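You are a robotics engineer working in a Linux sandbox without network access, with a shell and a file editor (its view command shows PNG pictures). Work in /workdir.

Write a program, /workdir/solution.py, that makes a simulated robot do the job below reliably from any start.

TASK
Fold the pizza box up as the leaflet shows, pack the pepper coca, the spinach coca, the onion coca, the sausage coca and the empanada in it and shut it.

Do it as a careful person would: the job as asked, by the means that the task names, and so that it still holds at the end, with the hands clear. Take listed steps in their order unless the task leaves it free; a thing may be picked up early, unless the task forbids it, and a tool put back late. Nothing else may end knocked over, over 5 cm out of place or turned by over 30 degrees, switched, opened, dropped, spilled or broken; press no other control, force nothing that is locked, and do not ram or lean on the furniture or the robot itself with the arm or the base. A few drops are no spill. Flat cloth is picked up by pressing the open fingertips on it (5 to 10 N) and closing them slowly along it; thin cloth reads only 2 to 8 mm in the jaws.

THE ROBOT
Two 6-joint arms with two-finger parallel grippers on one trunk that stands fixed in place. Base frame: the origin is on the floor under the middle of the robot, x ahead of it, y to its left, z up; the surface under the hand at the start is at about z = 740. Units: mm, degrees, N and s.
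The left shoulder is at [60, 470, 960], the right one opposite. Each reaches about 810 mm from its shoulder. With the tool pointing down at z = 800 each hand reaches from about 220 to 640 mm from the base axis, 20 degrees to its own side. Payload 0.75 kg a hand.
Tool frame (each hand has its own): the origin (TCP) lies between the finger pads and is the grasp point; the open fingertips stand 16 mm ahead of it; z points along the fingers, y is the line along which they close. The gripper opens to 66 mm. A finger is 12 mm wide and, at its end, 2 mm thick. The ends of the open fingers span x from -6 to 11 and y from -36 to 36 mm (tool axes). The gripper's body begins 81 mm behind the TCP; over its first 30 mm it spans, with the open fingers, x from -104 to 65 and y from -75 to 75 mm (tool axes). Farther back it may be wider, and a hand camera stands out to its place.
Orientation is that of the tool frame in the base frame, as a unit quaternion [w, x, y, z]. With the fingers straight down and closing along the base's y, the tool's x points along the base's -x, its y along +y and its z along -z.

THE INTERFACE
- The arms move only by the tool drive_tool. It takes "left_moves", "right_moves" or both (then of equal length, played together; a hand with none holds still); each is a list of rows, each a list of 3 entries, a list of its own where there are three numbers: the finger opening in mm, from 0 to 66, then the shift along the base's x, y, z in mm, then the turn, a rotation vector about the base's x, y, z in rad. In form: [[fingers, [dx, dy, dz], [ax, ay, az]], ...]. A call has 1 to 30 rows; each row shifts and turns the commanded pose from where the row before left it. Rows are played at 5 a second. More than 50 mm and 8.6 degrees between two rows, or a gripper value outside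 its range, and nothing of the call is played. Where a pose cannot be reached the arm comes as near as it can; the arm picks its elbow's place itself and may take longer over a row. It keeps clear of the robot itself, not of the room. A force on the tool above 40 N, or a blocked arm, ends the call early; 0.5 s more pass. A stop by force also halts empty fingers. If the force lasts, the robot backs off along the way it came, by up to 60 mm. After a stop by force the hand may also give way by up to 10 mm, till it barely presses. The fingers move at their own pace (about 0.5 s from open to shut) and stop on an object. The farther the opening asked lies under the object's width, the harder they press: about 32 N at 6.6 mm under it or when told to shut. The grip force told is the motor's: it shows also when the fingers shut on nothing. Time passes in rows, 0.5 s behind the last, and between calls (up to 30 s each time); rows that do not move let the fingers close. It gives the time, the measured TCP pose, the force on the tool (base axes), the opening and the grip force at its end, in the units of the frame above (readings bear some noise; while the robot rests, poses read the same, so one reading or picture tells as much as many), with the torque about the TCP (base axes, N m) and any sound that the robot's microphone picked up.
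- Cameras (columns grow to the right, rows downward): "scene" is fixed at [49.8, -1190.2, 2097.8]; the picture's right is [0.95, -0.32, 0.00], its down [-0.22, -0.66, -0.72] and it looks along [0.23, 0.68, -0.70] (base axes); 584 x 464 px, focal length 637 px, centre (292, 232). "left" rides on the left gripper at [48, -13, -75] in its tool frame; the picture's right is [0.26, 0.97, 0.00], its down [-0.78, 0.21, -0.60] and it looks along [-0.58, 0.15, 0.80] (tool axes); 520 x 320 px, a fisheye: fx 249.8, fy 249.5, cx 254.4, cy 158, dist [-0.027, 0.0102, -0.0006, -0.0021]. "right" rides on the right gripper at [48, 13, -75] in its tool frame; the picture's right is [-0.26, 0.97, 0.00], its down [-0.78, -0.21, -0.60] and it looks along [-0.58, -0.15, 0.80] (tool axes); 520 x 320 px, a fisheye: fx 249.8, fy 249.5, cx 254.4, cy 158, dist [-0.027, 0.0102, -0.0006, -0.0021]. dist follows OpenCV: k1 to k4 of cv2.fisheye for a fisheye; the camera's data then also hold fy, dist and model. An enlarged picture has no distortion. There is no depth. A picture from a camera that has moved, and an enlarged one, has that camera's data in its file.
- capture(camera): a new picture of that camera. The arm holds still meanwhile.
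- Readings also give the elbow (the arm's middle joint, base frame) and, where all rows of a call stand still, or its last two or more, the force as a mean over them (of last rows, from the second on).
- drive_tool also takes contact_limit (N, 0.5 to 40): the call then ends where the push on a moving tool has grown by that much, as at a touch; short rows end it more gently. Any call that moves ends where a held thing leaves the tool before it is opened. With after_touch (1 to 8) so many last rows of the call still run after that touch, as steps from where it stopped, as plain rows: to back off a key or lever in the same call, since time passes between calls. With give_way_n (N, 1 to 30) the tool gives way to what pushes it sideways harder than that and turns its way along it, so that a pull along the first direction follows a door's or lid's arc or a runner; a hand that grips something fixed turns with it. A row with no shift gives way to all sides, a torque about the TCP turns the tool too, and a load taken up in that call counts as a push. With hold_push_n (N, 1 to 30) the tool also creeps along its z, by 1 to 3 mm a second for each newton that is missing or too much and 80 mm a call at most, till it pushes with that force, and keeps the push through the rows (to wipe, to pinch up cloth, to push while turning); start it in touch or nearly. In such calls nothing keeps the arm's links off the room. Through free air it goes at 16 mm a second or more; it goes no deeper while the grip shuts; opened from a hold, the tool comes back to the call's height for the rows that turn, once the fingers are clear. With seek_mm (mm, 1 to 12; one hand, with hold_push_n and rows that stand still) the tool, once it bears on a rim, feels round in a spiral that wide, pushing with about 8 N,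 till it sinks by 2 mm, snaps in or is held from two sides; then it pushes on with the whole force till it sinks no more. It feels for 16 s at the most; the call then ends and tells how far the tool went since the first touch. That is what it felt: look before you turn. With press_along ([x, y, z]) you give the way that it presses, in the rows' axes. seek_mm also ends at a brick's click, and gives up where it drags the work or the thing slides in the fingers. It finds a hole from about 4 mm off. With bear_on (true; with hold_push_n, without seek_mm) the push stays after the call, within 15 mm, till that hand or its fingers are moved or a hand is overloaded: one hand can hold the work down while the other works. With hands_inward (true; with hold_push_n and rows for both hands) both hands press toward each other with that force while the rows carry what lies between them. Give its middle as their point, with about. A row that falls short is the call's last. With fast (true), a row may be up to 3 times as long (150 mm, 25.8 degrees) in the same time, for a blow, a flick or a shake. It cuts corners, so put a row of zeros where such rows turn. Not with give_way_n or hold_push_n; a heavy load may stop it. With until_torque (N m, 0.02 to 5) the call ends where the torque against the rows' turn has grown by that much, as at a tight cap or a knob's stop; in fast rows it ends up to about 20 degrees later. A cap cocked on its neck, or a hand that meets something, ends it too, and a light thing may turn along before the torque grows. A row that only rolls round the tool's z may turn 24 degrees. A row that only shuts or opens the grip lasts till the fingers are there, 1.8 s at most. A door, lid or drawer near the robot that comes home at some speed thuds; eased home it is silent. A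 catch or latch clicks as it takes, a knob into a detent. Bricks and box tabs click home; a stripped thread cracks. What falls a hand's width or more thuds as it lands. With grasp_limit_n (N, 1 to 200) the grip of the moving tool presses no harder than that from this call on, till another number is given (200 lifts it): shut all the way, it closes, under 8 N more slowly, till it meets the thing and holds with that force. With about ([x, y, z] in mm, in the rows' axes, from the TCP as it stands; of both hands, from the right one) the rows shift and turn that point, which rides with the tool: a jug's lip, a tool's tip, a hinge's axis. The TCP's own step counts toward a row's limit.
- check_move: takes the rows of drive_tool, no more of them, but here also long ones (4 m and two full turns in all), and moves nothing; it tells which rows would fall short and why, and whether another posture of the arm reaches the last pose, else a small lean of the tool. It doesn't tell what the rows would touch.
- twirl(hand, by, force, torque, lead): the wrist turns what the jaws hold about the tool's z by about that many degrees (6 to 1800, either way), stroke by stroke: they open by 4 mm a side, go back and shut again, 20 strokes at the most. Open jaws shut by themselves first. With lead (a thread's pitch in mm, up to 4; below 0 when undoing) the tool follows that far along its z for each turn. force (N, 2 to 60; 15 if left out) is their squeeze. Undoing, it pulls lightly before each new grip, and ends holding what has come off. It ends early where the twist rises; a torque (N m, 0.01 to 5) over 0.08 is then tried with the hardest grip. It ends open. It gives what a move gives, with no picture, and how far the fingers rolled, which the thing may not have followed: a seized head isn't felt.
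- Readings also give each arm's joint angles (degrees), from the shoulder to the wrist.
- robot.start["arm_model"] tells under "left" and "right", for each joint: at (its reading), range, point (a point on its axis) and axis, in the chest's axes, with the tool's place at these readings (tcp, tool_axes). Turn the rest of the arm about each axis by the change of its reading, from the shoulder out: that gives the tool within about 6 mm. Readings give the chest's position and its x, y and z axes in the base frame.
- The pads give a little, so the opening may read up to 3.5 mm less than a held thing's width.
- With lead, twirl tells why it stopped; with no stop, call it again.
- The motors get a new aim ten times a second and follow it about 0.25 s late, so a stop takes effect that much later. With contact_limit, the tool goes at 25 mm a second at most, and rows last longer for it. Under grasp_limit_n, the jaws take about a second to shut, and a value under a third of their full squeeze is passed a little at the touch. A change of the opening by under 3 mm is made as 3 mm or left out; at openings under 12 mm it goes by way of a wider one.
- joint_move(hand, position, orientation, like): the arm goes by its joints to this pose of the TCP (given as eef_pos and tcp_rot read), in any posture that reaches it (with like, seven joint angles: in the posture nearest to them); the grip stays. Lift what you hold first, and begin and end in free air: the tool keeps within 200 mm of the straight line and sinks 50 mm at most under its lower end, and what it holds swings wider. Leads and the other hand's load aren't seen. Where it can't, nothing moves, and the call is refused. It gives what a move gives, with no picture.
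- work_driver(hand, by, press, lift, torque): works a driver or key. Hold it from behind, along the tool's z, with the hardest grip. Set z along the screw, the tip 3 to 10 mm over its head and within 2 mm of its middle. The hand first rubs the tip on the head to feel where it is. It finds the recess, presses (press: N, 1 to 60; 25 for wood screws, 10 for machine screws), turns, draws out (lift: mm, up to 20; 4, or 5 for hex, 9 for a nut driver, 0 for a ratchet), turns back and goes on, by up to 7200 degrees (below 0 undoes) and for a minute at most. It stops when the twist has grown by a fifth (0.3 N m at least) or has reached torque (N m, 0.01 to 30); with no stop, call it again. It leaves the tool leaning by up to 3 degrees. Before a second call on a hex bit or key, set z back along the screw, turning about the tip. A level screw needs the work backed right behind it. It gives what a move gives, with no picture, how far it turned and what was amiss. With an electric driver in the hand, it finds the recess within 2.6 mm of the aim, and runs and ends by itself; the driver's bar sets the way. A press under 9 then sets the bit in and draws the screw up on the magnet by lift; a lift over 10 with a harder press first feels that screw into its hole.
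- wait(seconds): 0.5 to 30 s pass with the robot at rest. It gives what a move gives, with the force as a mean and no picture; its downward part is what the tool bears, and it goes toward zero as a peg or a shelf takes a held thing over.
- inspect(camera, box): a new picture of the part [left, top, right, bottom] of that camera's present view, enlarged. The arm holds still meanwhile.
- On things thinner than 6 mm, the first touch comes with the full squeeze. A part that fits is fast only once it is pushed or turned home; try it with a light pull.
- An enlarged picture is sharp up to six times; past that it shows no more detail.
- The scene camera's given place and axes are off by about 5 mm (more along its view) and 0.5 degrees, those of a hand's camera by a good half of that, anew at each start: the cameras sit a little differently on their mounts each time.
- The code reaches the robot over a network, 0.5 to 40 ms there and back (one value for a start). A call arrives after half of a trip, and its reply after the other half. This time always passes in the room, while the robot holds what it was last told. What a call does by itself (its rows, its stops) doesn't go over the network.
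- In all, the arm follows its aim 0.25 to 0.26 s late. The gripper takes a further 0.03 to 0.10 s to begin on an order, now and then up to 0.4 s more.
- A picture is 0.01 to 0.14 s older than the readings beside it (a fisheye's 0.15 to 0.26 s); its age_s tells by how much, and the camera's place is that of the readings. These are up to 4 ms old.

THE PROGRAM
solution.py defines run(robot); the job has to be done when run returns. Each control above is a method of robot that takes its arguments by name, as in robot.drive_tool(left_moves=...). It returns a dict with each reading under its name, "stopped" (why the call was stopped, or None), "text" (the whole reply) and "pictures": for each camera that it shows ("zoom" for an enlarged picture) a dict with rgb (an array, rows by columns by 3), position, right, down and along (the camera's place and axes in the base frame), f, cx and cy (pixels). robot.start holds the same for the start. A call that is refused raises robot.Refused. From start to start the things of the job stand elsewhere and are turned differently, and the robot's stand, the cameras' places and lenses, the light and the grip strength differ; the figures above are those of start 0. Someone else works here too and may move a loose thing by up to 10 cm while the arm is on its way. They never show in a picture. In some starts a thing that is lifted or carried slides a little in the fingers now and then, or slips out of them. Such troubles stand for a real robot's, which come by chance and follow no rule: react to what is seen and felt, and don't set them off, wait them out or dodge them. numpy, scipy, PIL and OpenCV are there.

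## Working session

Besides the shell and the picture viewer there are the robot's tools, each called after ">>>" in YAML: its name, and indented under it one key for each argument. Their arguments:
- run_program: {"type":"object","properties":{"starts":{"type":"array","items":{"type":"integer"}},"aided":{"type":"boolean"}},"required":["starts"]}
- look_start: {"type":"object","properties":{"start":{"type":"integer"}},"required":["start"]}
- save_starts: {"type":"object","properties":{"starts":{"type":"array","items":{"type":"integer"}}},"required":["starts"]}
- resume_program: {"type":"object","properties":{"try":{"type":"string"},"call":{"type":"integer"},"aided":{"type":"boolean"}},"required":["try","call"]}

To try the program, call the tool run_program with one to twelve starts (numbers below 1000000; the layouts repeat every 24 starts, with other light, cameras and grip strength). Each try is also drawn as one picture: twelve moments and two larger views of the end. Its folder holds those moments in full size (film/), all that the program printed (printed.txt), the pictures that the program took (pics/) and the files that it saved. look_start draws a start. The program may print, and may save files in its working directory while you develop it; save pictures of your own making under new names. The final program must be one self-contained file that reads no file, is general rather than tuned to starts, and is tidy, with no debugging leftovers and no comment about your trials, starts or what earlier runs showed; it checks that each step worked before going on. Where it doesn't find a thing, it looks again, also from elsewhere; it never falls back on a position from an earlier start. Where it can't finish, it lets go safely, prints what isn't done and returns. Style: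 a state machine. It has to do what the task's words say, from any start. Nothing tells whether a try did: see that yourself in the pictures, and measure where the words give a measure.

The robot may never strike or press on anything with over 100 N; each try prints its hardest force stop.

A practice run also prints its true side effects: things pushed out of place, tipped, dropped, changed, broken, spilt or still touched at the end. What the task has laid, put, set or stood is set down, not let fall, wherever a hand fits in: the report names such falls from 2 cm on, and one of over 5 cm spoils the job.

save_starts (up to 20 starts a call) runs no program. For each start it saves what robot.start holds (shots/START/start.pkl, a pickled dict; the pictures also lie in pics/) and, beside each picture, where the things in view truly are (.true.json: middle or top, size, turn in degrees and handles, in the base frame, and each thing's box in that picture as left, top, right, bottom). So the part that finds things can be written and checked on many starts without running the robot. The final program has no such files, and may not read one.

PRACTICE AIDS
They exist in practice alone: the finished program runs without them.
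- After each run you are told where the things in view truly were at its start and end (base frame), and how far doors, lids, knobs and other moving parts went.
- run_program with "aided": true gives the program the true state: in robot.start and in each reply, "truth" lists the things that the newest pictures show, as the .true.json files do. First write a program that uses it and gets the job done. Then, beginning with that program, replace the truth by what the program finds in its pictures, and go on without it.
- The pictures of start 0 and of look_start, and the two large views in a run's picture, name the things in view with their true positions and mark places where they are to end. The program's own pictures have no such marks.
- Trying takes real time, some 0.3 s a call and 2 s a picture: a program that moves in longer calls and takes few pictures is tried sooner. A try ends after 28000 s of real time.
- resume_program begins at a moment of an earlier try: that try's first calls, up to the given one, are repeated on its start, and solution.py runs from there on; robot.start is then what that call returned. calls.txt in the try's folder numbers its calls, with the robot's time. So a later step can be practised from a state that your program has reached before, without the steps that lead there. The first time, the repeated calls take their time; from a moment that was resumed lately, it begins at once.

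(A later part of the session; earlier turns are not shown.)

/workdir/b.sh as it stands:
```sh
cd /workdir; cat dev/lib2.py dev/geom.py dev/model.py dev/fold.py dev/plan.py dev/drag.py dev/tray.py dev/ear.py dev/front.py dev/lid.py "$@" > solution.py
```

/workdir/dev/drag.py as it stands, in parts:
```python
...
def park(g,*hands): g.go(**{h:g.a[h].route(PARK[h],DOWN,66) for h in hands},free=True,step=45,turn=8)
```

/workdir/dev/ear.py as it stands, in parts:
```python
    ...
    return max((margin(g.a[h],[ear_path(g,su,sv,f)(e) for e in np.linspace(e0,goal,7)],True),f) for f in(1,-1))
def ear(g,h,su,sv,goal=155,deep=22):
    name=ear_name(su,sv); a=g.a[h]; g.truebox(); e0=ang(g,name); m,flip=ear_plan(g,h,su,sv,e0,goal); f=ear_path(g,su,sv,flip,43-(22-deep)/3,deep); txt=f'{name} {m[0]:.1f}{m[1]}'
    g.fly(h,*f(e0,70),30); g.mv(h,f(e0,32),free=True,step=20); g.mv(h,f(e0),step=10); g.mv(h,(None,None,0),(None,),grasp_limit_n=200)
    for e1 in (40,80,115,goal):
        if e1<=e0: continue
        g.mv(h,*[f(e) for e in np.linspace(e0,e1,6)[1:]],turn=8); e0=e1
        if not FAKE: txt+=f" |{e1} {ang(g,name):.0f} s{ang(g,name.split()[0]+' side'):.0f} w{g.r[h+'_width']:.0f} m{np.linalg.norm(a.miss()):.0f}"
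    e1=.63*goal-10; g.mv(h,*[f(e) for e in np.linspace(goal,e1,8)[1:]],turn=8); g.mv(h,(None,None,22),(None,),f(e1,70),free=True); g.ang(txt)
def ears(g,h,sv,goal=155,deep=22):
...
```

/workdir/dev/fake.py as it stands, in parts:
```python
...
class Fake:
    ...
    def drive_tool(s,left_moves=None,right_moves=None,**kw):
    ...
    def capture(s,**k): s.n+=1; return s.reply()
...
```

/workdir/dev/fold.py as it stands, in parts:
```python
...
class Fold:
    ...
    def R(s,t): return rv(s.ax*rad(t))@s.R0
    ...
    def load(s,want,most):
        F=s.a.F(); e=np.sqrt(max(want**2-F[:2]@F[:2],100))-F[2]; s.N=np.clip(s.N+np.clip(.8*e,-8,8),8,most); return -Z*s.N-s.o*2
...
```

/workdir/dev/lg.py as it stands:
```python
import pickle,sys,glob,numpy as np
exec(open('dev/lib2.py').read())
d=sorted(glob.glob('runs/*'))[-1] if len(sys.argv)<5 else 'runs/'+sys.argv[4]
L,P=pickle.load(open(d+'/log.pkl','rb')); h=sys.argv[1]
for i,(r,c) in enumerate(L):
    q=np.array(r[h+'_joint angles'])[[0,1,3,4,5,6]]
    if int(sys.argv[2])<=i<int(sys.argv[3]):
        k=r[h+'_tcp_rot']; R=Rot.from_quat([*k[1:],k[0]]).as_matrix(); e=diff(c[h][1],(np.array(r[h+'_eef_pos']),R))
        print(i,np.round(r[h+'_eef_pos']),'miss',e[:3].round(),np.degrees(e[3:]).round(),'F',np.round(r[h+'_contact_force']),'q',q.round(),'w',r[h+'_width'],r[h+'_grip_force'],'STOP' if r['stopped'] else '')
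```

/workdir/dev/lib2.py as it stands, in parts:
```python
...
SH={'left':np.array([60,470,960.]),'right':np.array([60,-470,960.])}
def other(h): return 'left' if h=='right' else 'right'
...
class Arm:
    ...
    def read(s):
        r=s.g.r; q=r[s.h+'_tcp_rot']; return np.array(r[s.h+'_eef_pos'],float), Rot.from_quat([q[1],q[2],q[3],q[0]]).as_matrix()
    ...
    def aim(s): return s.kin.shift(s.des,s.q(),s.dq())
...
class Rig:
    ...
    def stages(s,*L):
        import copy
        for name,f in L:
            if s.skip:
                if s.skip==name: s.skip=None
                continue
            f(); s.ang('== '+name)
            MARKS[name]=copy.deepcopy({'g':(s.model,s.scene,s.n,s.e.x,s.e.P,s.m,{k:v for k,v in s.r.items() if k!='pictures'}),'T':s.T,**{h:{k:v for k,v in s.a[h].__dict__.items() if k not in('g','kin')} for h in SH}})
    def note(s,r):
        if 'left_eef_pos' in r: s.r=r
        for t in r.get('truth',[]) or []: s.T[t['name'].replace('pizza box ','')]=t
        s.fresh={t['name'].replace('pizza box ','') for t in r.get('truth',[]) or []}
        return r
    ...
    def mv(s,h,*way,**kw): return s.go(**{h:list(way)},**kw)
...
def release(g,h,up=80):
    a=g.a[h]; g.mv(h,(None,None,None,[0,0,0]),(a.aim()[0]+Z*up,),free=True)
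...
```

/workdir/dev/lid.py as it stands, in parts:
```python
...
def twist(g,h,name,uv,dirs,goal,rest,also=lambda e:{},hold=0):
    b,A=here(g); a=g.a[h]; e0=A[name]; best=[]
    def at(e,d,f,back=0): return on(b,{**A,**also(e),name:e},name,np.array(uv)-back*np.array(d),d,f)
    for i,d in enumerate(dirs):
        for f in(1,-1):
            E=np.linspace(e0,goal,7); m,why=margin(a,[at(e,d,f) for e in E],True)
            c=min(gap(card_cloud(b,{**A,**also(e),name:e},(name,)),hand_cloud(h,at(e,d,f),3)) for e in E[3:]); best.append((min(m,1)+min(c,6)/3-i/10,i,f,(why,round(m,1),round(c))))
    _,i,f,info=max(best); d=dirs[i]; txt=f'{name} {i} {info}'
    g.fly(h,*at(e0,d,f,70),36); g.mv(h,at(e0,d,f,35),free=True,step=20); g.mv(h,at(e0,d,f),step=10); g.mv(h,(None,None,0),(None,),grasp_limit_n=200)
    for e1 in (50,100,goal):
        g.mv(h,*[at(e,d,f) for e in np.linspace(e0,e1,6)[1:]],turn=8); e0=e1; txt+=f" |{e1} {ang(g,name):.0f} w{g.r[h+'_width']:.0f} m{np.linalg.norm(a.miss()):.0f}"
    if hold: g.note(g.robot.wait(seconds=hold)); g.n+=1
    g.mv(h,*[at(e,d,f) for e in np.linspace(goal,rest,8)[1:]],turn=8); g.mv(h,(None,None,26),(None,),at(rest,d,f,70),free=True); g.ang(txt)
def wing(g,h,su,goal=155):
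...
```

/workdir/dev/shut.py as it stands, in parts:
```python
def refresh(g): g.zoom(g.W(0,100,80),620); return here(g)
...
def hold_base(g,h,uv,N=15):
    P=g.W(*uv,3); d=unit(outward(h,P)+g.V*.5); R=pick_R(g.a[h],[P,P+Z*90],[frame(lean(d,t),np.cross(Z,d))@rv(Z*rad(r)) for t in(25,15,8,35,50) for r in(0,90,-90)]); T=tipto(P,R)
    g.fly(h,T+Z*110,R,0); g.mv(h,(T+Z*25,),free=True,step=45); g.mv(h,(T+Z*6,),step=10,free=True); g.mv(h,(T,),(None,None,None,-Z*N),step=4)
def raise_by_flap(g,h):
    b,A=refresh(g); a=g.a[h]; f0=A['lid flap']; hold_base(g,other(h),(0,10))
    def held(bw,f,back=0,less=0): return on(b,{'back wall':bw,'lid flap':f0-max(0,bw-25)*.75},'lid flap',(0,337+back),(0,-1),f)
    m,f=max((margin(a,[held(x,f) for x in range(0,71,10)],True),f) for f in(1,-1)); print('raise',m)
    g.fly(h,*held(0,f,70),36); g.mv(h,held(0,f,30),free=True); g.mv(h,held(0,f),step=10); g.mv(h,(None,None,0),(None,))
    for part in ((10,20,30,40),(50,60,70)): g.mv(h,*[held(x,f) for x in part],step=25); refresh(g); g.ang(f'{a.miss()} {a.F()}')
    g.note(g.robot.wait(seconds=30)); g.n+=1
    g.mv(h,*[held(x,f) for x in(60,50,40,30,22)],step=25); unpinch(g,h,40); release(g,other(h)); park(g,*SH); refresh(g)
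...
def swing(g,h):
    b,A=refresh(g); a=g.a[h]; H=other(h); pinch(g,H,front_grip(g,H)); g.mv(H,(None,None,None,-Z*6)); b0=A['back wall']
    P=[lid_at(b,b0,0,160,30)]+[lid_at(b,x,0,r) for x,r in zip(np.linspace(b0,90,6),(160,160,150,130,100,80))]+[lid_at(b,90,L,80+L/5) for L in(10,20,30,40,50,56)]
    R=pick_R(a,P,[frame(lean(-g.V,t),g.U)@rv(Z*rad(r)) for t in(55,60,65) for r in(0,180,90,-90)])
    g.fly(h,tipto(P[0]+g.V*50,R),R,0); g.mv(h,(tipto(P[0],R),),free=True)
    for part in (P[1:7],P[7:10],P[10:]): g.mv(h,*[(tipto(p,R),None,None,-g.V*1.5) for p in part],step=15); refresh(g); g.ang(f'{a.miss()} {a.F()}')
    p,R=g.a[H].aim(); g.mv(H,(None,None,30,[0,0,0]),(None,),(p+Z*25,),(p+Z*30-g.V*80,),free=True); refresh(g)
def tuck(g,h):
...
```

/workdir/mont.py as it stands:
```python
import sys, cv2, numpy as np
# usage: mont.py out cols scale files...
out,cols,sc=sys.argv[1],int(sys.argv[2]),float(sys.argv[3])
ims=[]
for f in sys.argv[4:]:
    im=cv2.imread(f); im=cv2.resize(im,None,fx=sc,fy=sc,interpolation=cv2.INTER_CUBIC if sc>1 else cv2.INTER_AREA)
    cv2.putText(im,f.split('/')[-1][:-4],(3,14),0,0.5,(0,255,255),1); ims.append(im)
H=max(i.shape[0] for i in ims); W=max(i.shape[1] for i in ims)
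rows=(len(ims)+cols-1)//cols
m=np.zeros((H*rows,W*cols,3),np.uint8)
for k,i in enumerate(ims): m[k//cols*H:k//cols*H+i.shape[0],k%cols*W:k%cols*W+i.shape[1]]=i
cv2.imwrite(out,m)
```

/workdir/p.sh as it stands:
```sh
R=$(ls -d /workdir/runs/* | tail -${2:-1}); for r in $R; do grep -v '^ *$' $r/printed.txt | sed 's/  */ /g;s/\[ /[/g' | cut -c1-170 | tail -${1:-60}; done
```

```bash
cd /workdir; sh p.sh
```

```text
pick 3 2.5 sing
raise (np.float64(1.996889811676407), 'sing')
609 [2. -2.8 4.8] [-2.4 -1.3 -7.2] box 370 74 741 -180 BW=16 L=32 LBE=84 LF=46 RS=88 LS=90
611 [0.5 -2. 15.3] [-8.2 -10.7 -15.5] box 372 72 745 -179 3 BW=19 RBE=77 LBE=84 LF=20 RS=88 LS=90
617 == raised box 372 73 741 -179 L=18 RLW=96 LF=54
pick 0 -0.5 table
627 [-2.9 -0.1 3.5] [-4.9 -7.3 3.1] box 372 74 742 -179 BW=35 L=79 RLW=96 LLW=99 LF=53 RS=89
629 [-4.1 1.6 4.6] [-5.4 -7.1 2.1] box 373 74 742 -178 BW=55 L=77 RLW=106 LLW=106 LF=53 RS=89
631 [-14.3 6.9 -6.7] [-9.4 -19.5 15.6] box 383 83 741 -177 BW=62 L=82 RLW=107 LLW=108 LF=42 RS=89
633 == swing box 368 130 741 -174 BW=44 L=89 RBE=153 RLW=106 LLW=107 LF=40
tuck 1.5 20 -1
640 H on box 369 129 741 -174 BW=45 L=103 RBE=166 RLW=104 LLW=106 LF=68
643 backstop box 366 176 742 -176 BW=16 L=118 RBE=162 LBE=161 LLW=105 LF=105
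645 [-1.2 0.4 -5.3] [-3. 5. 3.2] box 365 177 742 -176 1 BW=17 L=119 RBE=163 LBE=162 LLW=105 LF=113
647 [6.8 15.1 -6.9] [-1.1 0.6 1.7] box 357 186 741 -174 BW=25 L=73 RBE=99 RLW=97 LBE=98 LF=60 RS=89
649 [7.2 14.5 -7.7] [0. 0.5 3.3] box 357 186 741 -174 BW=25 L=70 RBE=97 LBE=96 RS=89 LS=89
651 [6.2 14.3 -7.8] [-0.3 0.6 2.1] box 357 186 741 -174 BW=26 L=70 RBE=97 LBE=96 RS=89 LS=89
654 off box 357 186 741 -174 BW=26 L=70 RBE=97 RLW=96 LBE=96 LLW=99 LF=60
656 pressed box 357 187 741 -174 BW=26 L=70 RBE=97 RLW=96 LBE=96 RS=89
660 free box 357 187 741 -174 RLW=96 LF=60 RS=89 LS=89
662 later box 357 187 741 -174 RLW=96 LF=60 RS=89 LS=89
664 later box 357 187 741 -174 RLW=96 LF=60 RS=89 LS=89
664 == tuck box 357 187 741 -174 RLW=96 LF=60 RS=89 LS=89
```

```bash
cd /workdir
python3 - <<'E'
s=open('dev/ear.py').read()
s=s.replace("def ear(g,h,su,sv,goal=155,deep=22):","def ear(g,h,su,sv,goal=155,deep=22,hold=0):").replace("    e1=.63*goal-10;","    if hold: g.note(g.robot.wait(seconds=hold)); g.n+=1\n    e1=.63*goal-10;")
open('dev/ear.py','w').write(s)
s=open('dev/shut.py').read()
s=s.replace("hold_base(g,other(h),(0,10))","hold_base(g,other(h),(0,30),20)")
open('dev/shut.py','w').write(s)
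E
cat > dev/e32.py <<'E'
def reears(g):
    refresh(g); hold_base(g,'left',(0,-55),20)
    for su in(1,-1): ear(g,'right',su,1,172,13,30)
    park(g,'right'); release(g,'left'); park(g,'left')
def main(g,robot):
    g.mute=('front',' top','inner')
    g.stages(('moved3',0),('ears2',lambda:reears(g)),('raised',lambda:raise_by_flap(g,'right')),('swing',lambda:swing(g,'right')),('tuck',lambda:tuck(g,'left')))
    print(' '*700)
RESUME=('065_start21','moved3')
E
sh b.sh dev/shut.py dev/e32.py
```

```text
(no output)
```

>>> resume_program:
  try: "065_start21"
  call: 598
  aided: true

```text
start 21: the program ran to its end; ended at 1064 s after 12 calls; force stops 0; side effects: coca box right back ear is still touched; coca box roll is still touched; picture: runs/067_start21/film.png
truly, at the start (base frame, mm): pizza box middle [376.0, 18.0, 741.0], turned 171.0 degrees; pepper coca middle [400.0, 286.0, 760.0], turned -65.0 degrees; pizza box inside top [376.0, 17.0, 743.0], turned 171.0 degrees; spinach coca middle [473.0, 328.0, 760.0], turned -66.0 degrees; onion coca middle [547.0, 371.0, 760.0], turned -56.0 degrees; sausage coca middle [445.0, -457.0, 760.0], turned 99.0 degrees; empanada middle [361.0, -470.0, 760.0], turned 102.0 degrees; pizza box back wall middle [359.0, -98.0, 741.0], turned to -0.0 degrees (shut 90.0, open 0.0); pizza box lid middle [342.0, -208.0, 741.0], turned to 0.0 degrees (shut 90.0, open 0.0); pizza box right back ear middle [233.0, -78.0, 741.0], turned to 0.0 degrees (shut 90.0, open 0.0); pizza box right lid wing middle [226.0, -194.0, 741.0], turned to 0.0 degrees (shut 90.0, open 0.0); pizza box right front ear middle [268.0, 153.0, 741.0], turned to -0.0 degrees (shut 90.0, open 0.0); pizza box left back ear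 middle [485.0, -116.0, 741.0], turned to 0.0 degrees (shut 90.0, open 0.0); pizza box left lid wing middle [458.0, -229.0, 741.0], turned to 0.0 degrees (shut 90.0, open 0.0); pizza box front wall middle [394.0, 134.0, 741.0], turned to -0.0 degrees (shut 90.0, open 0.0); pizza box wall top middle [398.0, 163.0, 741.0], turned to -0.0 degrees (shut 90.0, open 0.0)
truly, at the end (base frame, mm): pizza box middle [382.0, 86.0, 742.0], turned -173.0 degrees; pepper coca middle [393.0, 313.0, 760.0], turned -80.0 degrees; pizza box inside top [382.0, 84.0, 743.0], turned -173.0 degrees; spinach coca middle [473.0, 357.0, 760.0], turned -76.0 degrees; onion coca middle [553.0, 388.0, 760.0], turned -67.0 degrees; sausage coca middle [445.0, -457.0, 760.0], turned 99.0 degrees; empanada middle [361.0, -470.0, 760.0], turned 102.0 degrees; pizza box right back ear middle [318.0, -1.0, 767.0], turned to 108.1 degrees (shut 90.0, open 0.0); pizza box inner wall middle [372.0, 170.0, 767.0], turned to 84.2 degrees (shut 90.0, open 0.0); pizza box front wall middle [371.0, 177.0, 767.0], turned to 89.5 degrees (shut 90.0, open 0.0); pizza box wall top middle [371.0, 174.0, 792.0], turned to 95.0 degrees (shut 90.0, open 0.0); pizza box right front ear middle [300.0, 165.0, 766.0], turned to 89.6 degrees (shut 90.0, open 0.0); pizza box left front ear middle [443.0, 182.0, 767.0], turned to 89.6 degrees (shut 90.0, open 0.0); pizza box back wall middle [395.0, -31.0, 742.0], turned to -0.1 degrees (shut 90.0, open 0.0); pizza box right side middle [281.0, 74.0, 767.0], turned to 91.5 degrees (shut 90.0, open 0.0); pizza box left side middle [482.0, 98.0, 767.0], turned to 89.9 degrees (shut 90.0, open 0.0)
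truly, parts that move: pizza box back wall turns from 90 (shut) to 0 (open) degrees: -0 at the start, -1 to -0 on the way, -0.1 at the end; pizza box lid turns from 90 (shut) to 0 (open) degrees: 0 at the start, 0 to 0 on the way, -0 at the end; pizza box right back ear turns from 90 (shut) to 0 (open) degrees: 0 at the start, 0 to 108.1 on the way, 108.1 at the end; pizza box right lid wing turns from 90 (shut) to 0 (open) degrees: 0 at the start, 0 to 96.4 on the way, 96.4 at the end; pizza box right front ear turns from 90 (shut) to 0 (open) degrees: -0 at the start, -0 to 89.6 on the way, 89.6 at the end; pizza box left back ear turns from 90 (shut) to 0 (open) degrees: 0 at the start, 0 to 83.6 on the way, 83.5 at the end; pizza box left lid wing turns from 90 (shut) to 0 (open) degrees: 0 at the start, 0 to 98.6 on the way, 98.6 at the end; pizza box front wall turns from 90 (shut) to 0 (open) degrees: -0 at the start, -0 to 89.5 on the way, 89.5 at the end
pick 3 1.7 sing
!! 610 right row 5 (right hand): the arm was blocked (hand on the other
```

```bash
cd /workdir; sh p.sh
```

```text
pick 3 1.7 sing
!! 610 right row 5 (right hand): the arm was blocked (hand on the other 
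```

```bash
cd /workdir; sed -i "s/refresh(g); hold_base(g,'left',(0,-55),20)/refresh(g); pinch(g,'left',front_grip(g,'left')); g.mv('left',(None,None,None,-Z*15))/; s/park(g,'right'); release(g,'left'); park(g,'left')/park(g,'right'); unpinch(g,'left'); park(g,'left')/" dev/e32.py; sh b.sh dev/shut.py dev/e32.py
```

```text
(no output)
```

>>> resume_program:
  try: "065_start21"
  call: 598
  aided: true

```text
start 21: the program ran to its end; ended at 1229 s after 55 calls; force stops 1, the hardest at 40 N; side effects: coca box front is still touched; coca box inner is still touched; picture: runs/068_start21/film.png
truly, at the start (base frame, mm): pizza box middle [376.0, 18.0, 741.0], turned 171.0 degrees; pepper coca middle [400.0, 286.0, 760.0], turned -65.0 degrees; pizza box inside top [376.0, 17.0, 743.0], turned 171.0 degrees; spinach coca middle [473.0, 328.0, 760.0], turned -66.0 degrees; onion coca middle [547.0, 371.0, 760.0], turned -56.0 degrees; sausage coca middle [445.0, -457.0, 760.0], turned 99.0 degrees; empanada middle [361.0, -470.0, 760.0], turned 102.0 degrees; pizza box back wall middle [359.0, -98.0, 741.0], turned to -0.0 degrees (shut 90.0, open 0.0); pizza box lid middle [342.0, -208.0, 741.0], turned to 0.0 degrees (shut 90.0, open 0.0); pizza box right back ear middle [233.0, -78.0, 741.0], turned to 0.0 degrees (shut 90.0, open 0.0); pizza box right lid wing middle [226.0, -194.0, 741.0], turned to 0.0 degrees (shut 90.0, open 0.0); pizza box right front ear middle [268.0, 153.0, 741.0], turned to -0.0 degrees (shut 90.0, open 0.0); pizza box left back ear middle [485.0, -116.0, 741.0], turned to 0.0 degrees (shut 90.0, open 0.0); pizza box left lid wing middle [458.0, -229.0, 741.0], turned to 0.0 degrees (shut 90.0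, open 0.0); pizza box front wall middle [394.0, 134.0, 741.0], turned to -0.0 degrees (shut 90.0, open 0.0); pizza box wall top middle [398.0, 163.0, 741.0], turned to -0.0 degrees (shut 90.0, open 0.0)
truly, at the end (base frame, mm): pizza box middle [372.0, 84.0, 742.0], turned -179.0 degrees; pepper coca middle [393.0, 313.0, 760.0], turned -80.0 degrees; pizza box inside top [372.0, 82.0, 743.0], turned -179.0 degrees; spinach coca middle [473.0, 357.0, 760.0], turned -76.0 degrees; onion coca middle [553.0, 388.0, 760.0], turned -67.0 degrees; sausage coca middle [445.0, -457.0, 760.0], turned 99.0 degrees; empanada middle [361.0, -470.0, 760.0], turned 102.0 degrees; pizza box wall top middle [370.0, 172.0, 793.0], turned to 83.9 degrees (shut 90.0, open 0.0); pizza box inner wall middle [370.0, 169.0, 768.0], turned to 96.6 degrees (shut 90.0, open 0.0); pizza box front wall middle [370.0, 176.0, 767.0], turned to 89.6 degrees (shut 90.0, open 0.0); pizza box lid flap middle [376.0, -241.0, 761.0], turned to 65.0 degrees (shut 90.0, open 0.0); pizza box left front ear middle [443.0, 173.0, 767.0], turned to 89.6 degrees (shut 90.0, open 0.0); pizza box right side middle [271.0, 82.0, 767.0], turned to 91.5 degrees (shut 90.0, open 0.0); pizza box lid middle [375.0, -145.0, 742.0], turned to -0.0 degrees (shut 90.0, open 0.0); pizza box left side middle [473.0, 85.0, 767.0], turned to 89.7 degrees (shut 90.0, open 0.0); pizza box left lid wing middle [469.0, -147.0, 761.0], turned to 98.5 degrees (shut 90.0, open 0.0)
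truly, parts that move: pizza box back wall turns from 90 (shut) to 0 (open) degrees: -0 at the start, -3.2 to 2.8 on the way, -0 at the end; pizza box lid turns from 90 (shut) to 0 (open) degrees: 0 at the start, 0 to 3.1 on the way, -0 at the end; pizza box right back ear turns from 90 (shut) to 0 (open) degrees: 0 at the start, 0 to 164.1 on the way, 98.3 at the end; pizza box right lid wing turns from 90 (shut) to 0 (open) degrees: 0 at the start, 0 to 96.4 on the way, 96.3 at the end; pizza box right front ear turns from 90 (shut) to 0 (open) degrees: -0 at the start, -0 to -0 on the way, -0 at the end; pizza box left back ear turns from 90 (shut) to 0 (open) degrees: 0 at the start, 0 to 115.9 on the way, 85.3 at the end; pizza box left lid wing turns from 90 (shut) to 0 (open) degrees: 0 at the start, 0 to 98.6 on the way, 98.5 at the end; pizza box front wall turns from 90 (shut) to 0 (open) degrees: -0 at the start, -0 to 90.5 on the way, 89.6 at the end
egrees)
626 == ears2 box 369 75 742 -179  RBE=98 LBE=86 LLW=99 LS=90
pick 3 2.8 sing
!! short 628 left  would meet the other arm; short by 32.0 mm and 0.0 degrees)
!! short 629 left  would meet the other arm; short by 44.0 mm and 0.0 degrees)
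!! short 630 left  would meet the other arm; short by 10.0 mm and 0.0 degrees)
!! short 631 left m would meet the other arm; short by 4.0 mm and 0.0 degrees)
!! short 632 left m would meet the other arm; short by 4.0 mm and 0.0 degrees)
raise (np.float64(2.128925264791305), 'sing')
638 [1.4 1.9 4.4] [-4.5 -4.4 -2. ] box 373 105 770 -179 17 BW=3 L=3 RBE=98 RLW=96 LBE=86 LLW=99 LF=71 RS=92 LS=90
640 [-2.4  3.1  8.2] [ -6.6 -11.3  -4.2] box 378 176 785 -179 27 BW=3 L=3 RBE=98 RLW=96 LBE=86 LLW=99 LF=70 RS=92 LS=90
646 == raised box 372 82 742 -179  RLW=96 LF=65
pick 0 -7.3 table
!! 653 right row 28 (right hand): the force on the tool passed its limit
```

```bash
cd /workdir; sh p.sh
```

```text
614 right back ear 3.3shoulder |80 79 s91 w2 m2 |115 114 s92 w2 m2 |172 164 s92 w2 m5 box 371 74 741 -178 RBE=99 LBE=84 RS=92 LS=90
!! short 619 right end (1 is at the shoulder); short by 4.0 mm and 3.0 degrees)
!! short 620 right nd (1 is at the shoulder); short by 12.0 mm and 5.0 degrees)
!! short 622 right end (1 is at the shoulder); short by 5.0 mm and 4.0 degrees)
623 left back ear -195.2reach |115 110 s90 w4 m0 |172 113 s90 w4 m0 box 370 74 742 -179 1 RBE=98 LBE=86 RS=92 LS=90
!! short 624 right nd (1 is at the shoulder); short by 36.0 mm and 0.0 degrees)
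626 == ears2 box 369 75 742 -179 RBE=98 LBE=86 LLW=99 LS=90
pick 3 2.8 sing
!! short 628 left would meet the other arm; short by 32.0 mm and 0.0 degrees)
!! short 629 left would meet the other arm; short by 44.0 mm and 0.0 degrees)
!! short 630 left would meet the other arm; short by 10.0 mm and 0.0 degrees)
!! short 631 left m would meet the other arm; short by 4.0 mm and 0.0 degrees)
!! short 632 left m would meet the other arm; short by 4.0 mm and 0.0 degrees)
raise (np.float64(2.128925264791305), 'sing')
638 [1.4 1.9 4.4] [-4.5 -4.4 -2. ] box 373 105 770 -179 17 BW=3 L=3 RBE=98 RLW=96 LBE=86 LLW=99 LF=71 RS=92 LS=90
640 [-2.4 3.1 8.2] [-6.6 -11.3 -4.2] box 378 176 785 -179 27 BW=3 L=3 RBE=98 RLW=96 LBE=86 LLW=99 LF=70 RS=92 LS=90
646 == raised box 372 82 742 -179 RLW=96 LF=65
pick 0 -7.3 table
!! 653 right row 28 (right hand): the force on the tool passed its limit
```

```bash
cd /workdir; cat > dev/e32.py <<'E'
def main(g,robot):
    g.mute=('front',' top','inner')
    g.stages(('ears2',0),('park',lambda:(g.mv('right',(g.R.aim()[0]+Z*40,),free=True),park(g,*SH),park(g,*SH))),('raised',lambda:raise_by_flap(g,'right')),('swing',lambda:swing(g,'right')),('tuck',lambda:tuck(g,'left')))
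    print(' '*700)
RESUME=('068_start21','ears2')
E
sh b.sh dev/shut.py dev/e32.py; python3 dev/lg.py right 20 28
```

```text
20 [441.   7. 810.] miss [0. 0. 0.] [0. 0. 0.] F [-6. -6.  3.] q [51. 68. 23.  2. 86. 76.] w 2.8 21.7 
21 [436.  -9. 856.] miss [ 4.  7. 13.] [ 2. -1.  1.] F [-1. -0.  2.] q [50. 69. 12.  3. 99. 58.] w 21.9 0.0 
22 [437.  -8. 852.] miss [0. 0. 0.] [0. 0. 0.] F [-2. -2.  1.] q [50. 69. 13.  3. 98. 57.] w 66.0 0.1 
23 [437.  -8. 852.] miss [-0.  0. -0.] [0. 0. 0.] F [-1. -2.  1.] q [50. 69. 13.  3. 98. 57.] w 66.0 0.1 
24 [438.  -8. 853.] miss [-0. -0. -1.] [0. 0. 0.] F [-0. -2.  2.] q [50. 69. 13.  3. 98. 57.] w 66.0 0.1 
25 [437.  -8. 854.] miss [-0.  0. -3.] [-0.  0. -0.] F [-4. -3.  1.] q [50. 68. 14.  3. 98. 57.] w 66.0 0.1 
26 [437.  -8. 856.] miss [-0.  0. -5.] [-0.  0. -0.] F [-3. -4.  2.] q [50. 68. 14.  3. 98. 57.] w 66.0 0.0 
27 [437.  -8. 854.] miss [-0.  0. -2.] [-0.  0. -0.] F [1. 1. 1.] q [50. 69. 12.  3. 99. 57.] w 66.0 0.1 
```

>>> resume_program:
  try: "068_start21"
  call: 626
  aided: true

```text
start 21: the program ran to its end; ended at 1231 s after 30 calls; force stops 1, the hardest at 40 N; side effects: coca box front is still touched; coca box inner is still touched; picture: runs/069_start21/film.png
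truly, at the start (base frame, mm): pizza box middle [376.0, 18.0, 741.0], turned 171.0 degrees; pepper coca middle [400.0, 286.0, 760.0], turned -65.0 degrees; pizza box inside top [376.0, 17.0, 743.0], turned 171.0 degrees; spinach coca middle [473.0, 328.0, 760.0], turned -66.0 degrees; onion coca middle [547.0, 371.0, 760.0], turned -56.0 degrees; sausage coca middle [445.0, -457.0, 760.0], turned 99.0 degrees; empanada middle [361.0, -470.0, 760.0], turned 102.0 degrees; pizza box back wall middle [359.0, -98.0, 741.0], turned to -0.0 degrees (shut 90.0, open 0.0); pizza box lid middle [342.0, -208.0, 741.0], turned to 0.0 degrees (shut 90.0, open 0.0); pizza box right back ear middle [233.0, -78.0, 741.0], turned to 0.0 degrees (shut 90.0, open 0.0); pizza box right lid wing middle [226.0, -194.0, 741.0], turned to 0.0 degrees (shut 90.0, open 0.0); pizza box right front ear middle [268.0, 153.0, 741.0], turned to -0.0 degrees (shut 90.0, open 0.0); pizza box left back ear middle [485.0, -116.0, 741.0], turned to 0.0 degrees (shut 90.0, open 0.0); pizza box left lid wing middle [458.0, -229.0, 741.0], turned to 0.0 degrees (shut 90.0, open 0.0); pizza box front wall middle [394.0, 134.0, 741.0], turned to -0.0 degrees (shut 90.0, open 0.0); pizza box wall top middle [398.0, 163.0, 741.0], turned to -0.0 degrees (shut 90.0, open 0.0)
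truly, at the end (base frame, mm): pizza box middle [374.0, 88.0, 742.0], turned -179.0 degrees; pepper coca middle [393.0, 313.0, 760.0], turned -80.0 degrees; pizza box inside top [374.0, 86.0, 743.0], turned -179.0 degrees; spinach coca middle [473.0, 357.0, 760.0], turned -76.0 degrees; onion coca middle [553.0, 388.0, 760.0], turned -67.0 degrees; sausage coca middle [445.0, -457.0, 760.0], turned 99.0 degrees; empanada middle [361.0, -470.0, 760.0], turned 102.0 degrees; pizza box wall top middle [373.0, 176.0, 793.0], turned to 83.6 degrees (shut 90.0, open 0.0); pizza box inner wall middle [373.0, 173.0, 768.0], turned to 96.9 degrees (shut 90.0, open 0.0); pizza box front wall middle [373.0, 179.0, 767.0], turned to 89.6 degrees (shut 90.0, open 0.0); pizza box lid flap middle [377.0, -237.0, 761.0], turned to 65.0 degrees (shut 90.0, open 0.0); pizza box right side middle [273.0, 87.0, 767.0], turned to 91.5 degrees (shut 90.0, open 0.0); pizza box lid middle [376.0, -142.0, 741.0], turned to 0.1 degrees (shut 90.0, open 0.0); pizza box left side middle [475.0, 88.0, 767.0], turned to 89.7 degrees (shut 90.0, open 0.0); pizza box right lid wing middle [281.0, -146.0, 761.0], turned to 96.3 degrees (shut 90.0, open 0.0); pizza box left lid wing middle [470.0, -144.0, 761.0], turned to 98.5 degrees (shut 90.0, open 0.0)
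truly, parts that move: pizza box back wall turns from 90 (shut) to 0 (open) degrees: -0 at the start, -3.2 to 2.9 on the way, -0.1 at the end; pizza box lid turns from 90 (shut) to 0 (open) degrees: 0 at the start, 0 to 3.2 on the way, 0.1 at the end; pizza box right back ear turns from 90 (shut) to 0 (open) degrees: 0 at the start, 0 to 164.1 on the way, 98.2 at the end; pizza box right lid wing turns from 90 (shut) to 0 (open) degrees: 0 at the start, 0 to 96.4 on the way, 96.3 at the end; pizza box right front ear turns from 90 (shut) to 0 (open) degrees: -0 at the start, -0 to -0 on the way, -0 at the end; pizza box left back ear turns from 90 (shut) to 0 (open) degrees: 0 at the start, 0 to 115.9 on the way, 85.2 at the end; pizza box left lid wing turns from 90 (shut) to 0 (open) degrees: 0 at the start, 0 to 98.6 on the way, 98.5 at the end; pizza box front wall turns from 90 (shut) to 0 (open) degrees: -0 at the start, -0 to 90.5 on the way, 89.6 at the end
29 == park box 369 75 742 -179  RBE=98 LBE=86 LLW=99 RS=92 LS=90
pick 3 2.8 sing
!! short 631 left  would meet the other arm; short by 12.0 mm and 2.0 degrees)
!! short 632 left  would meet the other arm; short by 41.0 mm and 0.0 degrees)
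!! short 633 left  would meet the other arm; short by 10.0 mm and 0.0 degrees)
!! short 634 left m would meet the other arm; short by 7.0 mm and 1.0 degrees)
!! short 635 left m would meet the other arm; short by 4.0 mm and 0.0 degrees)
raise (np.float64(2.128925264791305), 'sing')
641 [0.4 0.1 4.5] [-4.6 -4.7 -1.3] box 373 107 770 -179 17 BW=3 L=3 RBE=98 RLW=96 LBE=86 LLW=99 LF=71 RS=92 LS=90
643 [-1.6 -0.6  7.3] [-5.7 -8.1 -3.1] box 377 180 786 -179 27 BW=3 L=3 RBE=98 RLW=96 LBE=86 LLW=99 LF=69 RS=92 LS=90
649 == raised box 374 85 742 -180  RLW=96 LLW=98 LF=65
pick 0 -7.5 table
!! 656 right row 28 (right hand): the force on the tool passed its limit
```

```bash
cd /workdir; sh p.sh
```

```text
!! short 627 right w 1: the arm is stretched; short by 15.0 mm and 0.0 degrees)
!! short 628 right w 1: the arm is stretched; short by 24.0 mm and 0.0 degrees)
!! short 629 right w 1: the arm is stretched; short by 31.0 mm and 0.0 degrees)
629 == park box 369 75 742 -179 RBE=98 LBE=86 LLW=99 RS=92 LS=90
pick 3 2.8 sing
!! short 631 left would meet the other arm; short by 12.0 mm and 2.0 degrees)
!! short 632 left would meet the other arm; short by 41.0 mm and 0.0 degrees)
!! short 633 left would meet the other arm; short by 10.0 mm and 0.0 degrees)
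!! short 634 left m would meet the other arm; short by 7.0 mm and 1.0 degrees)
!! short 635 left m would meet the other arm; short by 4.0 mm and 0.0 degrees)
raise (np.float64(2.128925264791305), 'sing')
641 [0.4 0.1 4.5] [-4.6 -4.7 -1.3] box 373 107 770 -179 17 BW=3 L=3 RBE=98 RLW=96 LBE=86 LLW=99 LF=71 RS=92 LS=90
643 [-1.6 -0.6 7.3] [-5.7 -8.1 -3.1] box 377 180 786 -179 27 BW=3 L=3 RBE=98 RLW=96 LBE=86 LLW=99 LF=69 RS=92 LS=90
649 == raised box 374 85 742 -180 RLW=96 LLW=98 LF=65
pick 0 -7.5 table
!! 656 right row 28 (right hand): the force on the tool passed its limit
```

```bash
cd /workdir; sed -i "s/g.mv('right',(g.R.aim()\[0\]+Z\*40,),free=True)/g.mv('right',(g.R.aim()[0]+[-20,-30,15],),(g.R.aim()[0]+[-60,-90,70],),free=True)/" dev/e32.py; sh b.sh dev/shut.py dev/e32.py
```

```text
(no output)
```

>>> resume_program:
  try: "068_start21"
  call: 626
  aided: true

```text
start 21: the program ran to its end; ended at 1344 s after 70 calls; force stops 0; side effects: coca board0 was pushed out of place; picture: runs/070_start21/film.png
truly, at the start (base frame, mm): pizza box middle [376.0, 18.0, 741.0], turned 171.0 degrees; pepper coca middle [400.0, 286.0, 760.0], turned -65.0 degrees; pizza box inside top [376.0, 17.0, 743.0], turned 171.0 degrees; spinach coca middle [473.0, 328.0, 760.0], turned -66.0 degrees; onion coca middle [547.0, 371.0, 760.0], turned -56.0 degrees; sausage coca middle [445.0, -457.0, 760.0], turned 99.0 degrees; empanada middle [361.0, -470.0, 760.0], turned 102.0 degrees; pizza box back wall middle [359.0, -98.0, 741.0], turned to -0.0 degrees (shut 90.0, open 0.0); pizza box lid middle [342.0, -208.0, 741.0], turned to 0.0 degrees (shut 90.0, open 0.0); pizza box right back ear middle [233.0, -78.0, 741.0], turned to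 0.0 degrees (shut 90.0, open 0.0); pizza box right lid wing middle [226.0, -194.0, 741.0], turned to 0.0 degrees (shut 90.0, open 0.0); pizza box right front ear middle [268.0, 153.0, 741.0], turned to -0.0 degrees (shut 90.0, open 0.0); pizza box left back ear middle [485.0, -116.0, 741.0], turned to 0.0 degrees (shut 90.0, open 0.0); pizza box left lid wing middle [458.0, -229.0, 741.0], turned to 0.0 degrees (shut 90.0, open 0.0); pizza box front wall middle [394.0, 134.0, 741.0], turned to -0.0 degrees (shut 90.0, open 0.0); pizza box wall top middle [398.0, 163.0, 741.0], turned to -0.0 degrees (shut 90.0, open 0.0)
truly, at the end (base frame, mm): pizza box middle [357.0, 210.0, 741.0], turned -177.0 degrees; pepper coca middle [387.0, 336.0, 760.0], turned -86.0 degrees; pizza box inside top [358.0, 208.0, 743.0], turned -177.0 degrees; spinach coca middle [471.0, 372.0, 760.0], turned -83.0 degrees; sausage coca middle [445.0, -457.0, 760.0], turned 99.0 degrees; empanada middle [361.0, -470.0, 760.0], turned 102.0 degrees; pizza box wall top middle [353.0, 298.0, 793.0], turned to 83.3 degrees (shut 90.0, open 0.0); pizza box front wall middle [353.0, 302.0, 767.0], turned to 89.5 degrees (shut 90.0, open 0.0); pizza box inner wall middle [353.0, 295.0, 768.0], turned to 95.8 degrees (shut 90.0, open 0.0); serving board middle [403.0, -463.0, 745.0], turned 99.0 degrees; pizza box right side middle [257.0, 205.0, 767.0], turned to 91.4 degrees (shut 90.0, open 0.0); serving board middle [473.0, 379.0, 745.0], turned -78.0 degrees; pizza box left side middle [459.0, 215.0, 767.0], turned to 89.6 degrees (shut 90.0, open 0.0); pizza box right back ear middle [289.0, 122.0, 766.0], turned to 97.9 degrees (shut 90.0, open 0.0); pizza box right lid wing middle [270.0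, 56.0, 865.0], turned to 96.2 degrees (shut 90.0, open 0.0); pizza box left back ear middle [435.0, 124.0, 767.0], turned to 85.9 degrees (shut 90.0, open 0.0)
truly, parts that move: pizza box back wall turns from 90 (shut) to 0 (open) degrees: -0 at the start, -0.1 to 90.8 on the way, 41.7 at the end; pizza box lid turns from 90 (shut) to 0 (open) degrees: 0 at the start, -0.1 to 32.4 on the way, 25.8 at the end; pizza box right back ear turns from 90 (shut) to 0 (open) degrees: 0 at the start, 0 to 98.5 on the way, 97.9 at the end; pizza box right lid wing turns from 90 (shut) to 0 (open) degrees: 0 at the start, 0 to 96.3 on the way, 96.2 at the end; pizza box right front ear turns from 90 (shut) to 0 (open) degrees: -0 at the start, -0 to -0 on the way, -0 at the end; pizza box left back ear turns from 90 (shut) to 0 (open) degrees: 0 at the start, 0 to 88.3 on the way, 85.9 at the end; pizza box left lid wing turns from 90 (shut) to 0 (open) degrees: 0 at the start, 0 to 98.6 on the way, 98.5 at the end; pizza box front wall turns from 90 (shut) to 0 (open) degrees: -0 at the start, -0 to 89.9 on the way, 89.5 at the end
e box 357 210 741 -177  RBE=98 RS=91 LS=90
694 later box 357 210 741 -177  RBE=98 RS=91 LS=90
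696 later box 357 210 741 -177  RBE=98 RS=91 LS=90
696 == tuck box 357 210 741 -177  RBE=98 RS=91 LS=90
```

```bash
cd /workdir; sh p.sh
```

```text
629 == park box 369 75 742 -179 RLW=96 LF=65
pick 3 2.8 sing
raise (np.float64(2.1321442793742307), 'sing')
640 [1.8 3. 4.1] [-7.8 -6.7 -0.9] box 370 74 741 -179 BW=28 L=14 RBE=98 LBE=86 LF=53 RS=92 LS=90
642 [1.7 -2.7 4.2] [-8.5 -9.4 -2. ] box 370 74 741 -179 BW=50 RBE=98 LBE=87 LF=28 RS=92 LS=90
648 == raised box 371 74 741 -179 L=9 RLW=96 LF=59
pick 2 1.9 table
658 [-1.9 0.4 4.8] [-3.8 -5.2 2.2] box 372 76 742 -178 BW=75 L=25 RLW=96 LLW=98 LF=58
660 [-0.6 1.8 6.9] [-5. -7.8 2.1] box 372 76 742 -178 BW=90 L=31 RLW=96 LLW=98 LF=58
662 [-24. 14.4 -13.8] [-11.7 -28.3 21.2] box 393 94 741 -176 BW=91 L=32 RLW=96 LLW=98 LF=57
664 == swing box 366 182 742 -178 BW=66 L=18 RLW=96 LBE=88 LLW=98
tuck 1.5 20 -1
672 H on box 365 184 741 -178 BW=57 L=32 RLW=96 LBE=87 LLW=98
675 backstop box 358 209 743 -177 1 BW=55 L=26 RBE=98 LBE=87 LLW=98
677 [5. 5.6 -9.7] [1. -1.5 3.5] box 358 209 743 -177 1 BW=55 L=26 RBE=98 LBE=87 LS=90
679 [9.1 14.9 -11.6] [-3.6 2.1 1.8] box 358 209 743 -177 1 BW=55 L=26 RBE=98 LBE=87 RS=92
681 [9.6 15.7 -11.9] [0.3 -0.9 2.4] box 358 209 743 -176 1 BW=55 L=26 RBE=98 LBE=87 RS=92
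683 [8.2 15.4 -12.5] [1.5 0.4 2.3] box 358 210 743 -176 1 BW=55 L=26 RBE=98 LBE=87 RS=92
686 off box 358 210 743 -176 1 BW=55 L=26 RBE=98 RLW=96 LBE=87 LLW=98
688 pressed box 359 210 743 -176 1 BW=55 L=26 RBE=98 LBE=87 RS=91
692 free box 357 210 741 -177 RBE=98 RS=91 LS=90
694 later box 357 210 741 -177 RBE=98 RS=91 LS=90
696 later box 357 210 741 -177 RBE=98 RS=91 LS=90
696 == tuck box 357 210 741 -177 RBE=98 RS=91 LS=90
```

```bash
cd /workdir; ls runs/070_start21/pics | head -30; python3 dev/lg.py left 24 32; grep -n "" runs/070_start21/calls.txt | sed -n 655,665p | cut -c1-150
```

```text
703_zoom.json
703_zoom.png
713_zoom.json
713_zoom.png
715_zoom.json
715_zoom.png
722_zoom.json
722_zoom.png
723_zoom.json
723_zoom.png
732_zoom.json
732_zoom.png
734_zoom.json
734_zoom.png
736_zoom.json
736_zoom.png
738_zoom.json
738_zoom.png
739_zoom.json
739_zoom.png
746_zoom.json
746_zoom.png
749_zoom.json
749_zoom.png
751_zoom.json
751_zoom.png
753_zoom.json
753_zoom.png
755_zoom.json
755_zoom.png
24 [368. 168. 782.] miss [-0. -1.  1.] [-0. -0. -1.] F [-3.  2.  8.] q [  44.   32.   99.    3.   50. -134.] w 8.5 22.3 
25 [368. 168. 782.] miss [-0. -1.  1.] [-0. -0. -1.] F [-2.  3.  7.] q [  44.   32.   99.    3.   50. -134.] w 8.5 21.7 
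26 [384. 186. 782.] miss [-17. -19.   1.] [-0. -0. -3.] F [2. 3. 8.] q [  40.   32.   99.    2.   50. -135.] w 8.5 22.3 
27 [363. 245. 813.] miss [-2.  1.  1.] [ 0. -0. -0.] F [ 4. -4. -3.] q [  36.   21.  113.    3.   47. -143.] w 29.7 0.1 
28 [361. 244. 942.] miss [ 1. -1.  1.] [-0.  0. -0.] F [ 1. -0. -3.] q [  36.    8.  104.    3.   70. -142.] w 29.7 0.0 
29 [ 375.   78. 1056.] miss [-3.  3.  2.] [-4. -3.  0.] F [-6.  6. -2.] q [46. 24. 58. 13. 90. 32.] w 59.6 0.1 
30 [ 377.   60. 1056.] miss [-3.  3.  3.] [-4. -3.  1.] F [-5.  5. -2.] q [46. 27. 55. 16. 89. 49.] w 59.6 0.2 
31 [ 373.   64. 1017.] miss [ 1. -1.  2.] [-0. -0.  0.] F [ 6. -7.  1.] q [46. 21. 72. 16. 74. 47.] w 59.6 0.0 
655:655 1231.5 s drive_tool
656:656 1232.5 s drive_tool
657:657 1237.3 s drive_tool
658:658 1237.3 s inspect
659:659 1238.5 s drive_tool
660:660 1238.5 s inspect
661:661 1240.1 s drive_tool
662:662 1240.1 s inspect
663:663 1242.0 s drive_tool
664:664 1242.1 s inspect
665:665 1242.1 s inspect
```

```bash
cd /workdir; P=runs/070_start21/pics; python3 mont.py view/a.png 2 1.0 $P/734_zoom.png $P/736_zoom.png; python3 -c "
from PIL import Image; print(Image.open('view/a.png').size)"
```

```text
(1168, 464)
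```

View /workdir/view/a.png

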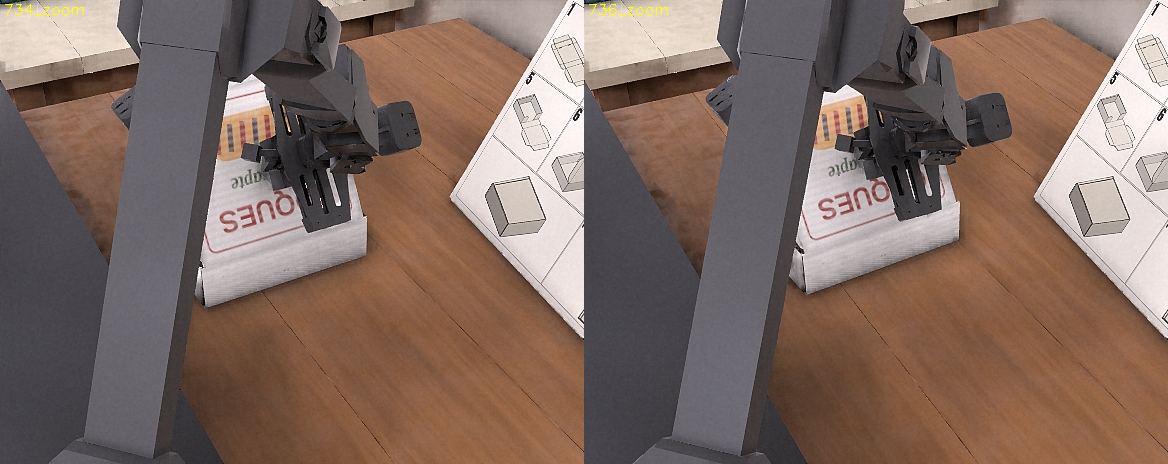

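```bash
cd /workdir; cat > solution.py <<'E'
import numpy as np
def run(robot):
    robot.inspect(camera='scene',box=[290,215,390,295])
    robot.capture(camera='left'); robot.capture(camera='right')
    r=robot.drive_tool(left_moves=[[30,[0,0,0],[0,0,0]]]*3)
    print([(t['name'],t['centre'],t.get('now'),t.get('size')) for t in r['truth']])
    print(' '*1500)
E
cat runs/070_start21/pics/734_zoom.json | head -c 600; python3 - <<'E'
import json,numpy as np
c=json.load(open('/workdir/shots/21/pics/000_scene.json')); print(c)
for P in ([270,-15,792],[472,-15,792]):
    X=np.array(P)-c['position']; z=X@c['along']; print(c['f']*(X@c['right'])/z+c['cx'],c['f']*(X@c['down'])/z+c['cy'])
E
```

```text
{"position": [21.6, -802.6, 1370.9], "right": [0.8886, -0.4586, 0.0], "down": [-0.2847, -0.5516, -0.784], "along": [0.3596, 0.6967, -0.6207], "f": 944.9, "cx": 332.8, "cy": 324.7, "age_s": 0.113}{'position': [21.6, -802.6, 1370.9], 'right': [0.8886, -0.4586, 0.0], 'down': [-0.2847, -0.5516, -0.784], 'along': [0.3596, 0.6967, -0.6207], 'f': 637.4, 'cx': 292.0, 'cy': 232.0, 'age_s': 0.105}
202.23133229585017 199.21381235921774
315.2512729105882 167.18140751827477
```

```bash
cd /workdir; cat > solution.py <<'E'
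import numpy as np
def run(robot):
    robot.inspect(camera='scene',box=[165,165,250,240])
    robot.capture(camera='left'); robot.capture(camera='right')
    robot.inspect(camera='scene',box=[275,130,360,205])
    print(' '*1500)
E
```

```text
(no output)
```

>>> resume_program:
  try: "070_start21"
  call: 660
  aided: true

```text
start 21: the program ran to its end; ended at 1239 s after 4 calls; force stops 0; side effects: coca box front is still touched; coca box inner is still touched; coca box lid is still touched; picture: runs/071_start21/film.png
truly, at the start (base frame, mm): pizza box middle [376.0, 18.0, 741.0], turned 171.0 degrees; pepper coca middle [400.0, 286.0, 760.0], turned -65.0 degrees; pizza box inside top [376.0, 17.0, 743.0], turned 171.0 degrees; spinach coca middle [473.0, 328.0, 760.0], turned -66.0 degrees; onion coca middle [547.0, 371.0, 760.0], turned -56.0 degrees; sausage coca middle [445.0, -457.0, 760.0], turned 99.0 degrees; empanada middle [361.0, -470.0, 760.0], turned 102.0 degrees; pizza box back wall middle [359.0, -98.0, 741.0], turned to -0.0 degrees (shut 90.0, open 0.0); pizza box lid middle [342.0, -208.0, 741.0], turned to 0.0 degrees (shut 90.0, open 0.0); pizza box right back ear middle [233.0, -78.0, 741.0], turned to 0.0 degrees (shut 90.0, open 0.0); pizza box right lid wing middle [226.0, -194.0, 741.0], turned to 0.0 degrees (shut 90.0, open 0.0); pizza box right front ear middle [268.0, 153.0, 741.0], turned to -0.0 degrees (shut 90.0, open 0.0); pizza box left back ear middle [485.0, -116.0, 741.0], turned to 0.0 degrees (shut 90.0, open 0.0); pizza box left lid wing middle [458.0, -229.0, 741.0], turned to 0.0 degrees (shut 90.0, open 0.0); pizza box front wall middle [394.0, 134.0, 741.0], turned to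 -0.0 degrees (shut 90.0, open 0.0); pizza box wall top middle [398.0, 163.0, 741.0], turned to -0.0 degrees (shut 90.0, open 0.0)
truly, at the end (base frame, mm): pizza box middle [372.0, 76.0, 742.0], turned -178.0 degrees; pepper coca middle [393.0, 313.0, 760.0], turned -80.0 degrees; pizza box inside top [372.0, 74.0, 743.0], turned -178.0 degrees; sausage coca middle [445.0, -457.0, 760.0], turned 99.0 degrees; empanada middle [361.0, -470.0, 760.0], turned 102.0 degrees; pizza box wall top middle [369.0, 164.0, 793.0], turned to 83.7 degrees (shut 90.0, open 0.0); pizza box inner wall middle [370.0, 161.0, 768.0], turned to 96.8 degrees (shut 90.0, open 0.0); pizza box front wall middle [369.0, 167.0, 767.0], turned to 90.0 degrees (shut 90.0, open 0.0); pizza box lid middle [373.0, 30.0, 867.0], turned to 30.8 degrees (shut 90.0, open 0.0); pizza box left lid wing middle [467.0, 51.0, 860.0], turned to 98.5 degrees (shut 90.0, open 0.0); pizza box right lid wing middle [278.0, 46.0, 860.0], turned to 96.3 degrees (shut 90.0, open 0.0); pizza box back wall middle [374.0, -16.0, 768.0], turned to 90.5 degrees (shut 90.0, open 0.0); pizza box lid flap middle [371.0, 97.0, 941.0], turned to 58.2 degrees (shut 90.0, open 0.0); pizza box left back ear middle [447.0, -10.0, 768.0], turned to 90.1 degrees (shut 90.0, open 0.0); pizza box right back ear middle [302.0, -10.0, 767.0], turned to 98.4 degrees (shut 90.0, open 0.0); pizza box right side middle [271.0, 73.0, 768.0], turned to 91.5 degrees (shut 90.0, open 0.0)
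truly, parts that move: pizza box back wall turns from 90 (shut) to 0 (open) degrees: -0 at the start, -0.1 to 90.5 on the way, 90.5 at the end; pizza box lid turns from 90 (shut) to 0 (open) degrees: 0 at the start, -0.1 to 30.8 on the way, 30.8 at the end; pizza box right back ear turns from 90 (shut) to 0 (open) degrees: 0 at the start, 0 to 98.5 on the way, 98.4 at the end; pizza box right lid wing turns from 90 (shut) to 0 (open) degrees: 0 at the start, 0 to 96.3 on the way, 96.3 at the end; pizza box right front ear turns from 90 (shut) to 0 (open) degrees: -0 at the start, -0 to -0 on the way, -0 at the end; pizza box left back ear turns from 90 (shut) to 0 (open) degrees: 0 at the start, 0 to 90.1 on the way, 90.1 at the end; pizza box left lid wing turns from 90 (shut) to 0 (open) degrees: 0 at the start, 0 to 98.6 on the way, 98.5 at the end; pizza box front wall turns from 90 (shut) to 0 (open) degrees: -0 at the start, -0 to 90 on the way, 90 at the end
```

```bash
cd /workdir; R=$(ls -d runs/* | tail -1); python3 mont.py view/a.png 2 1.0 $(ls $R/pics/*.png | tail -4)
```

```text
(no output)
```

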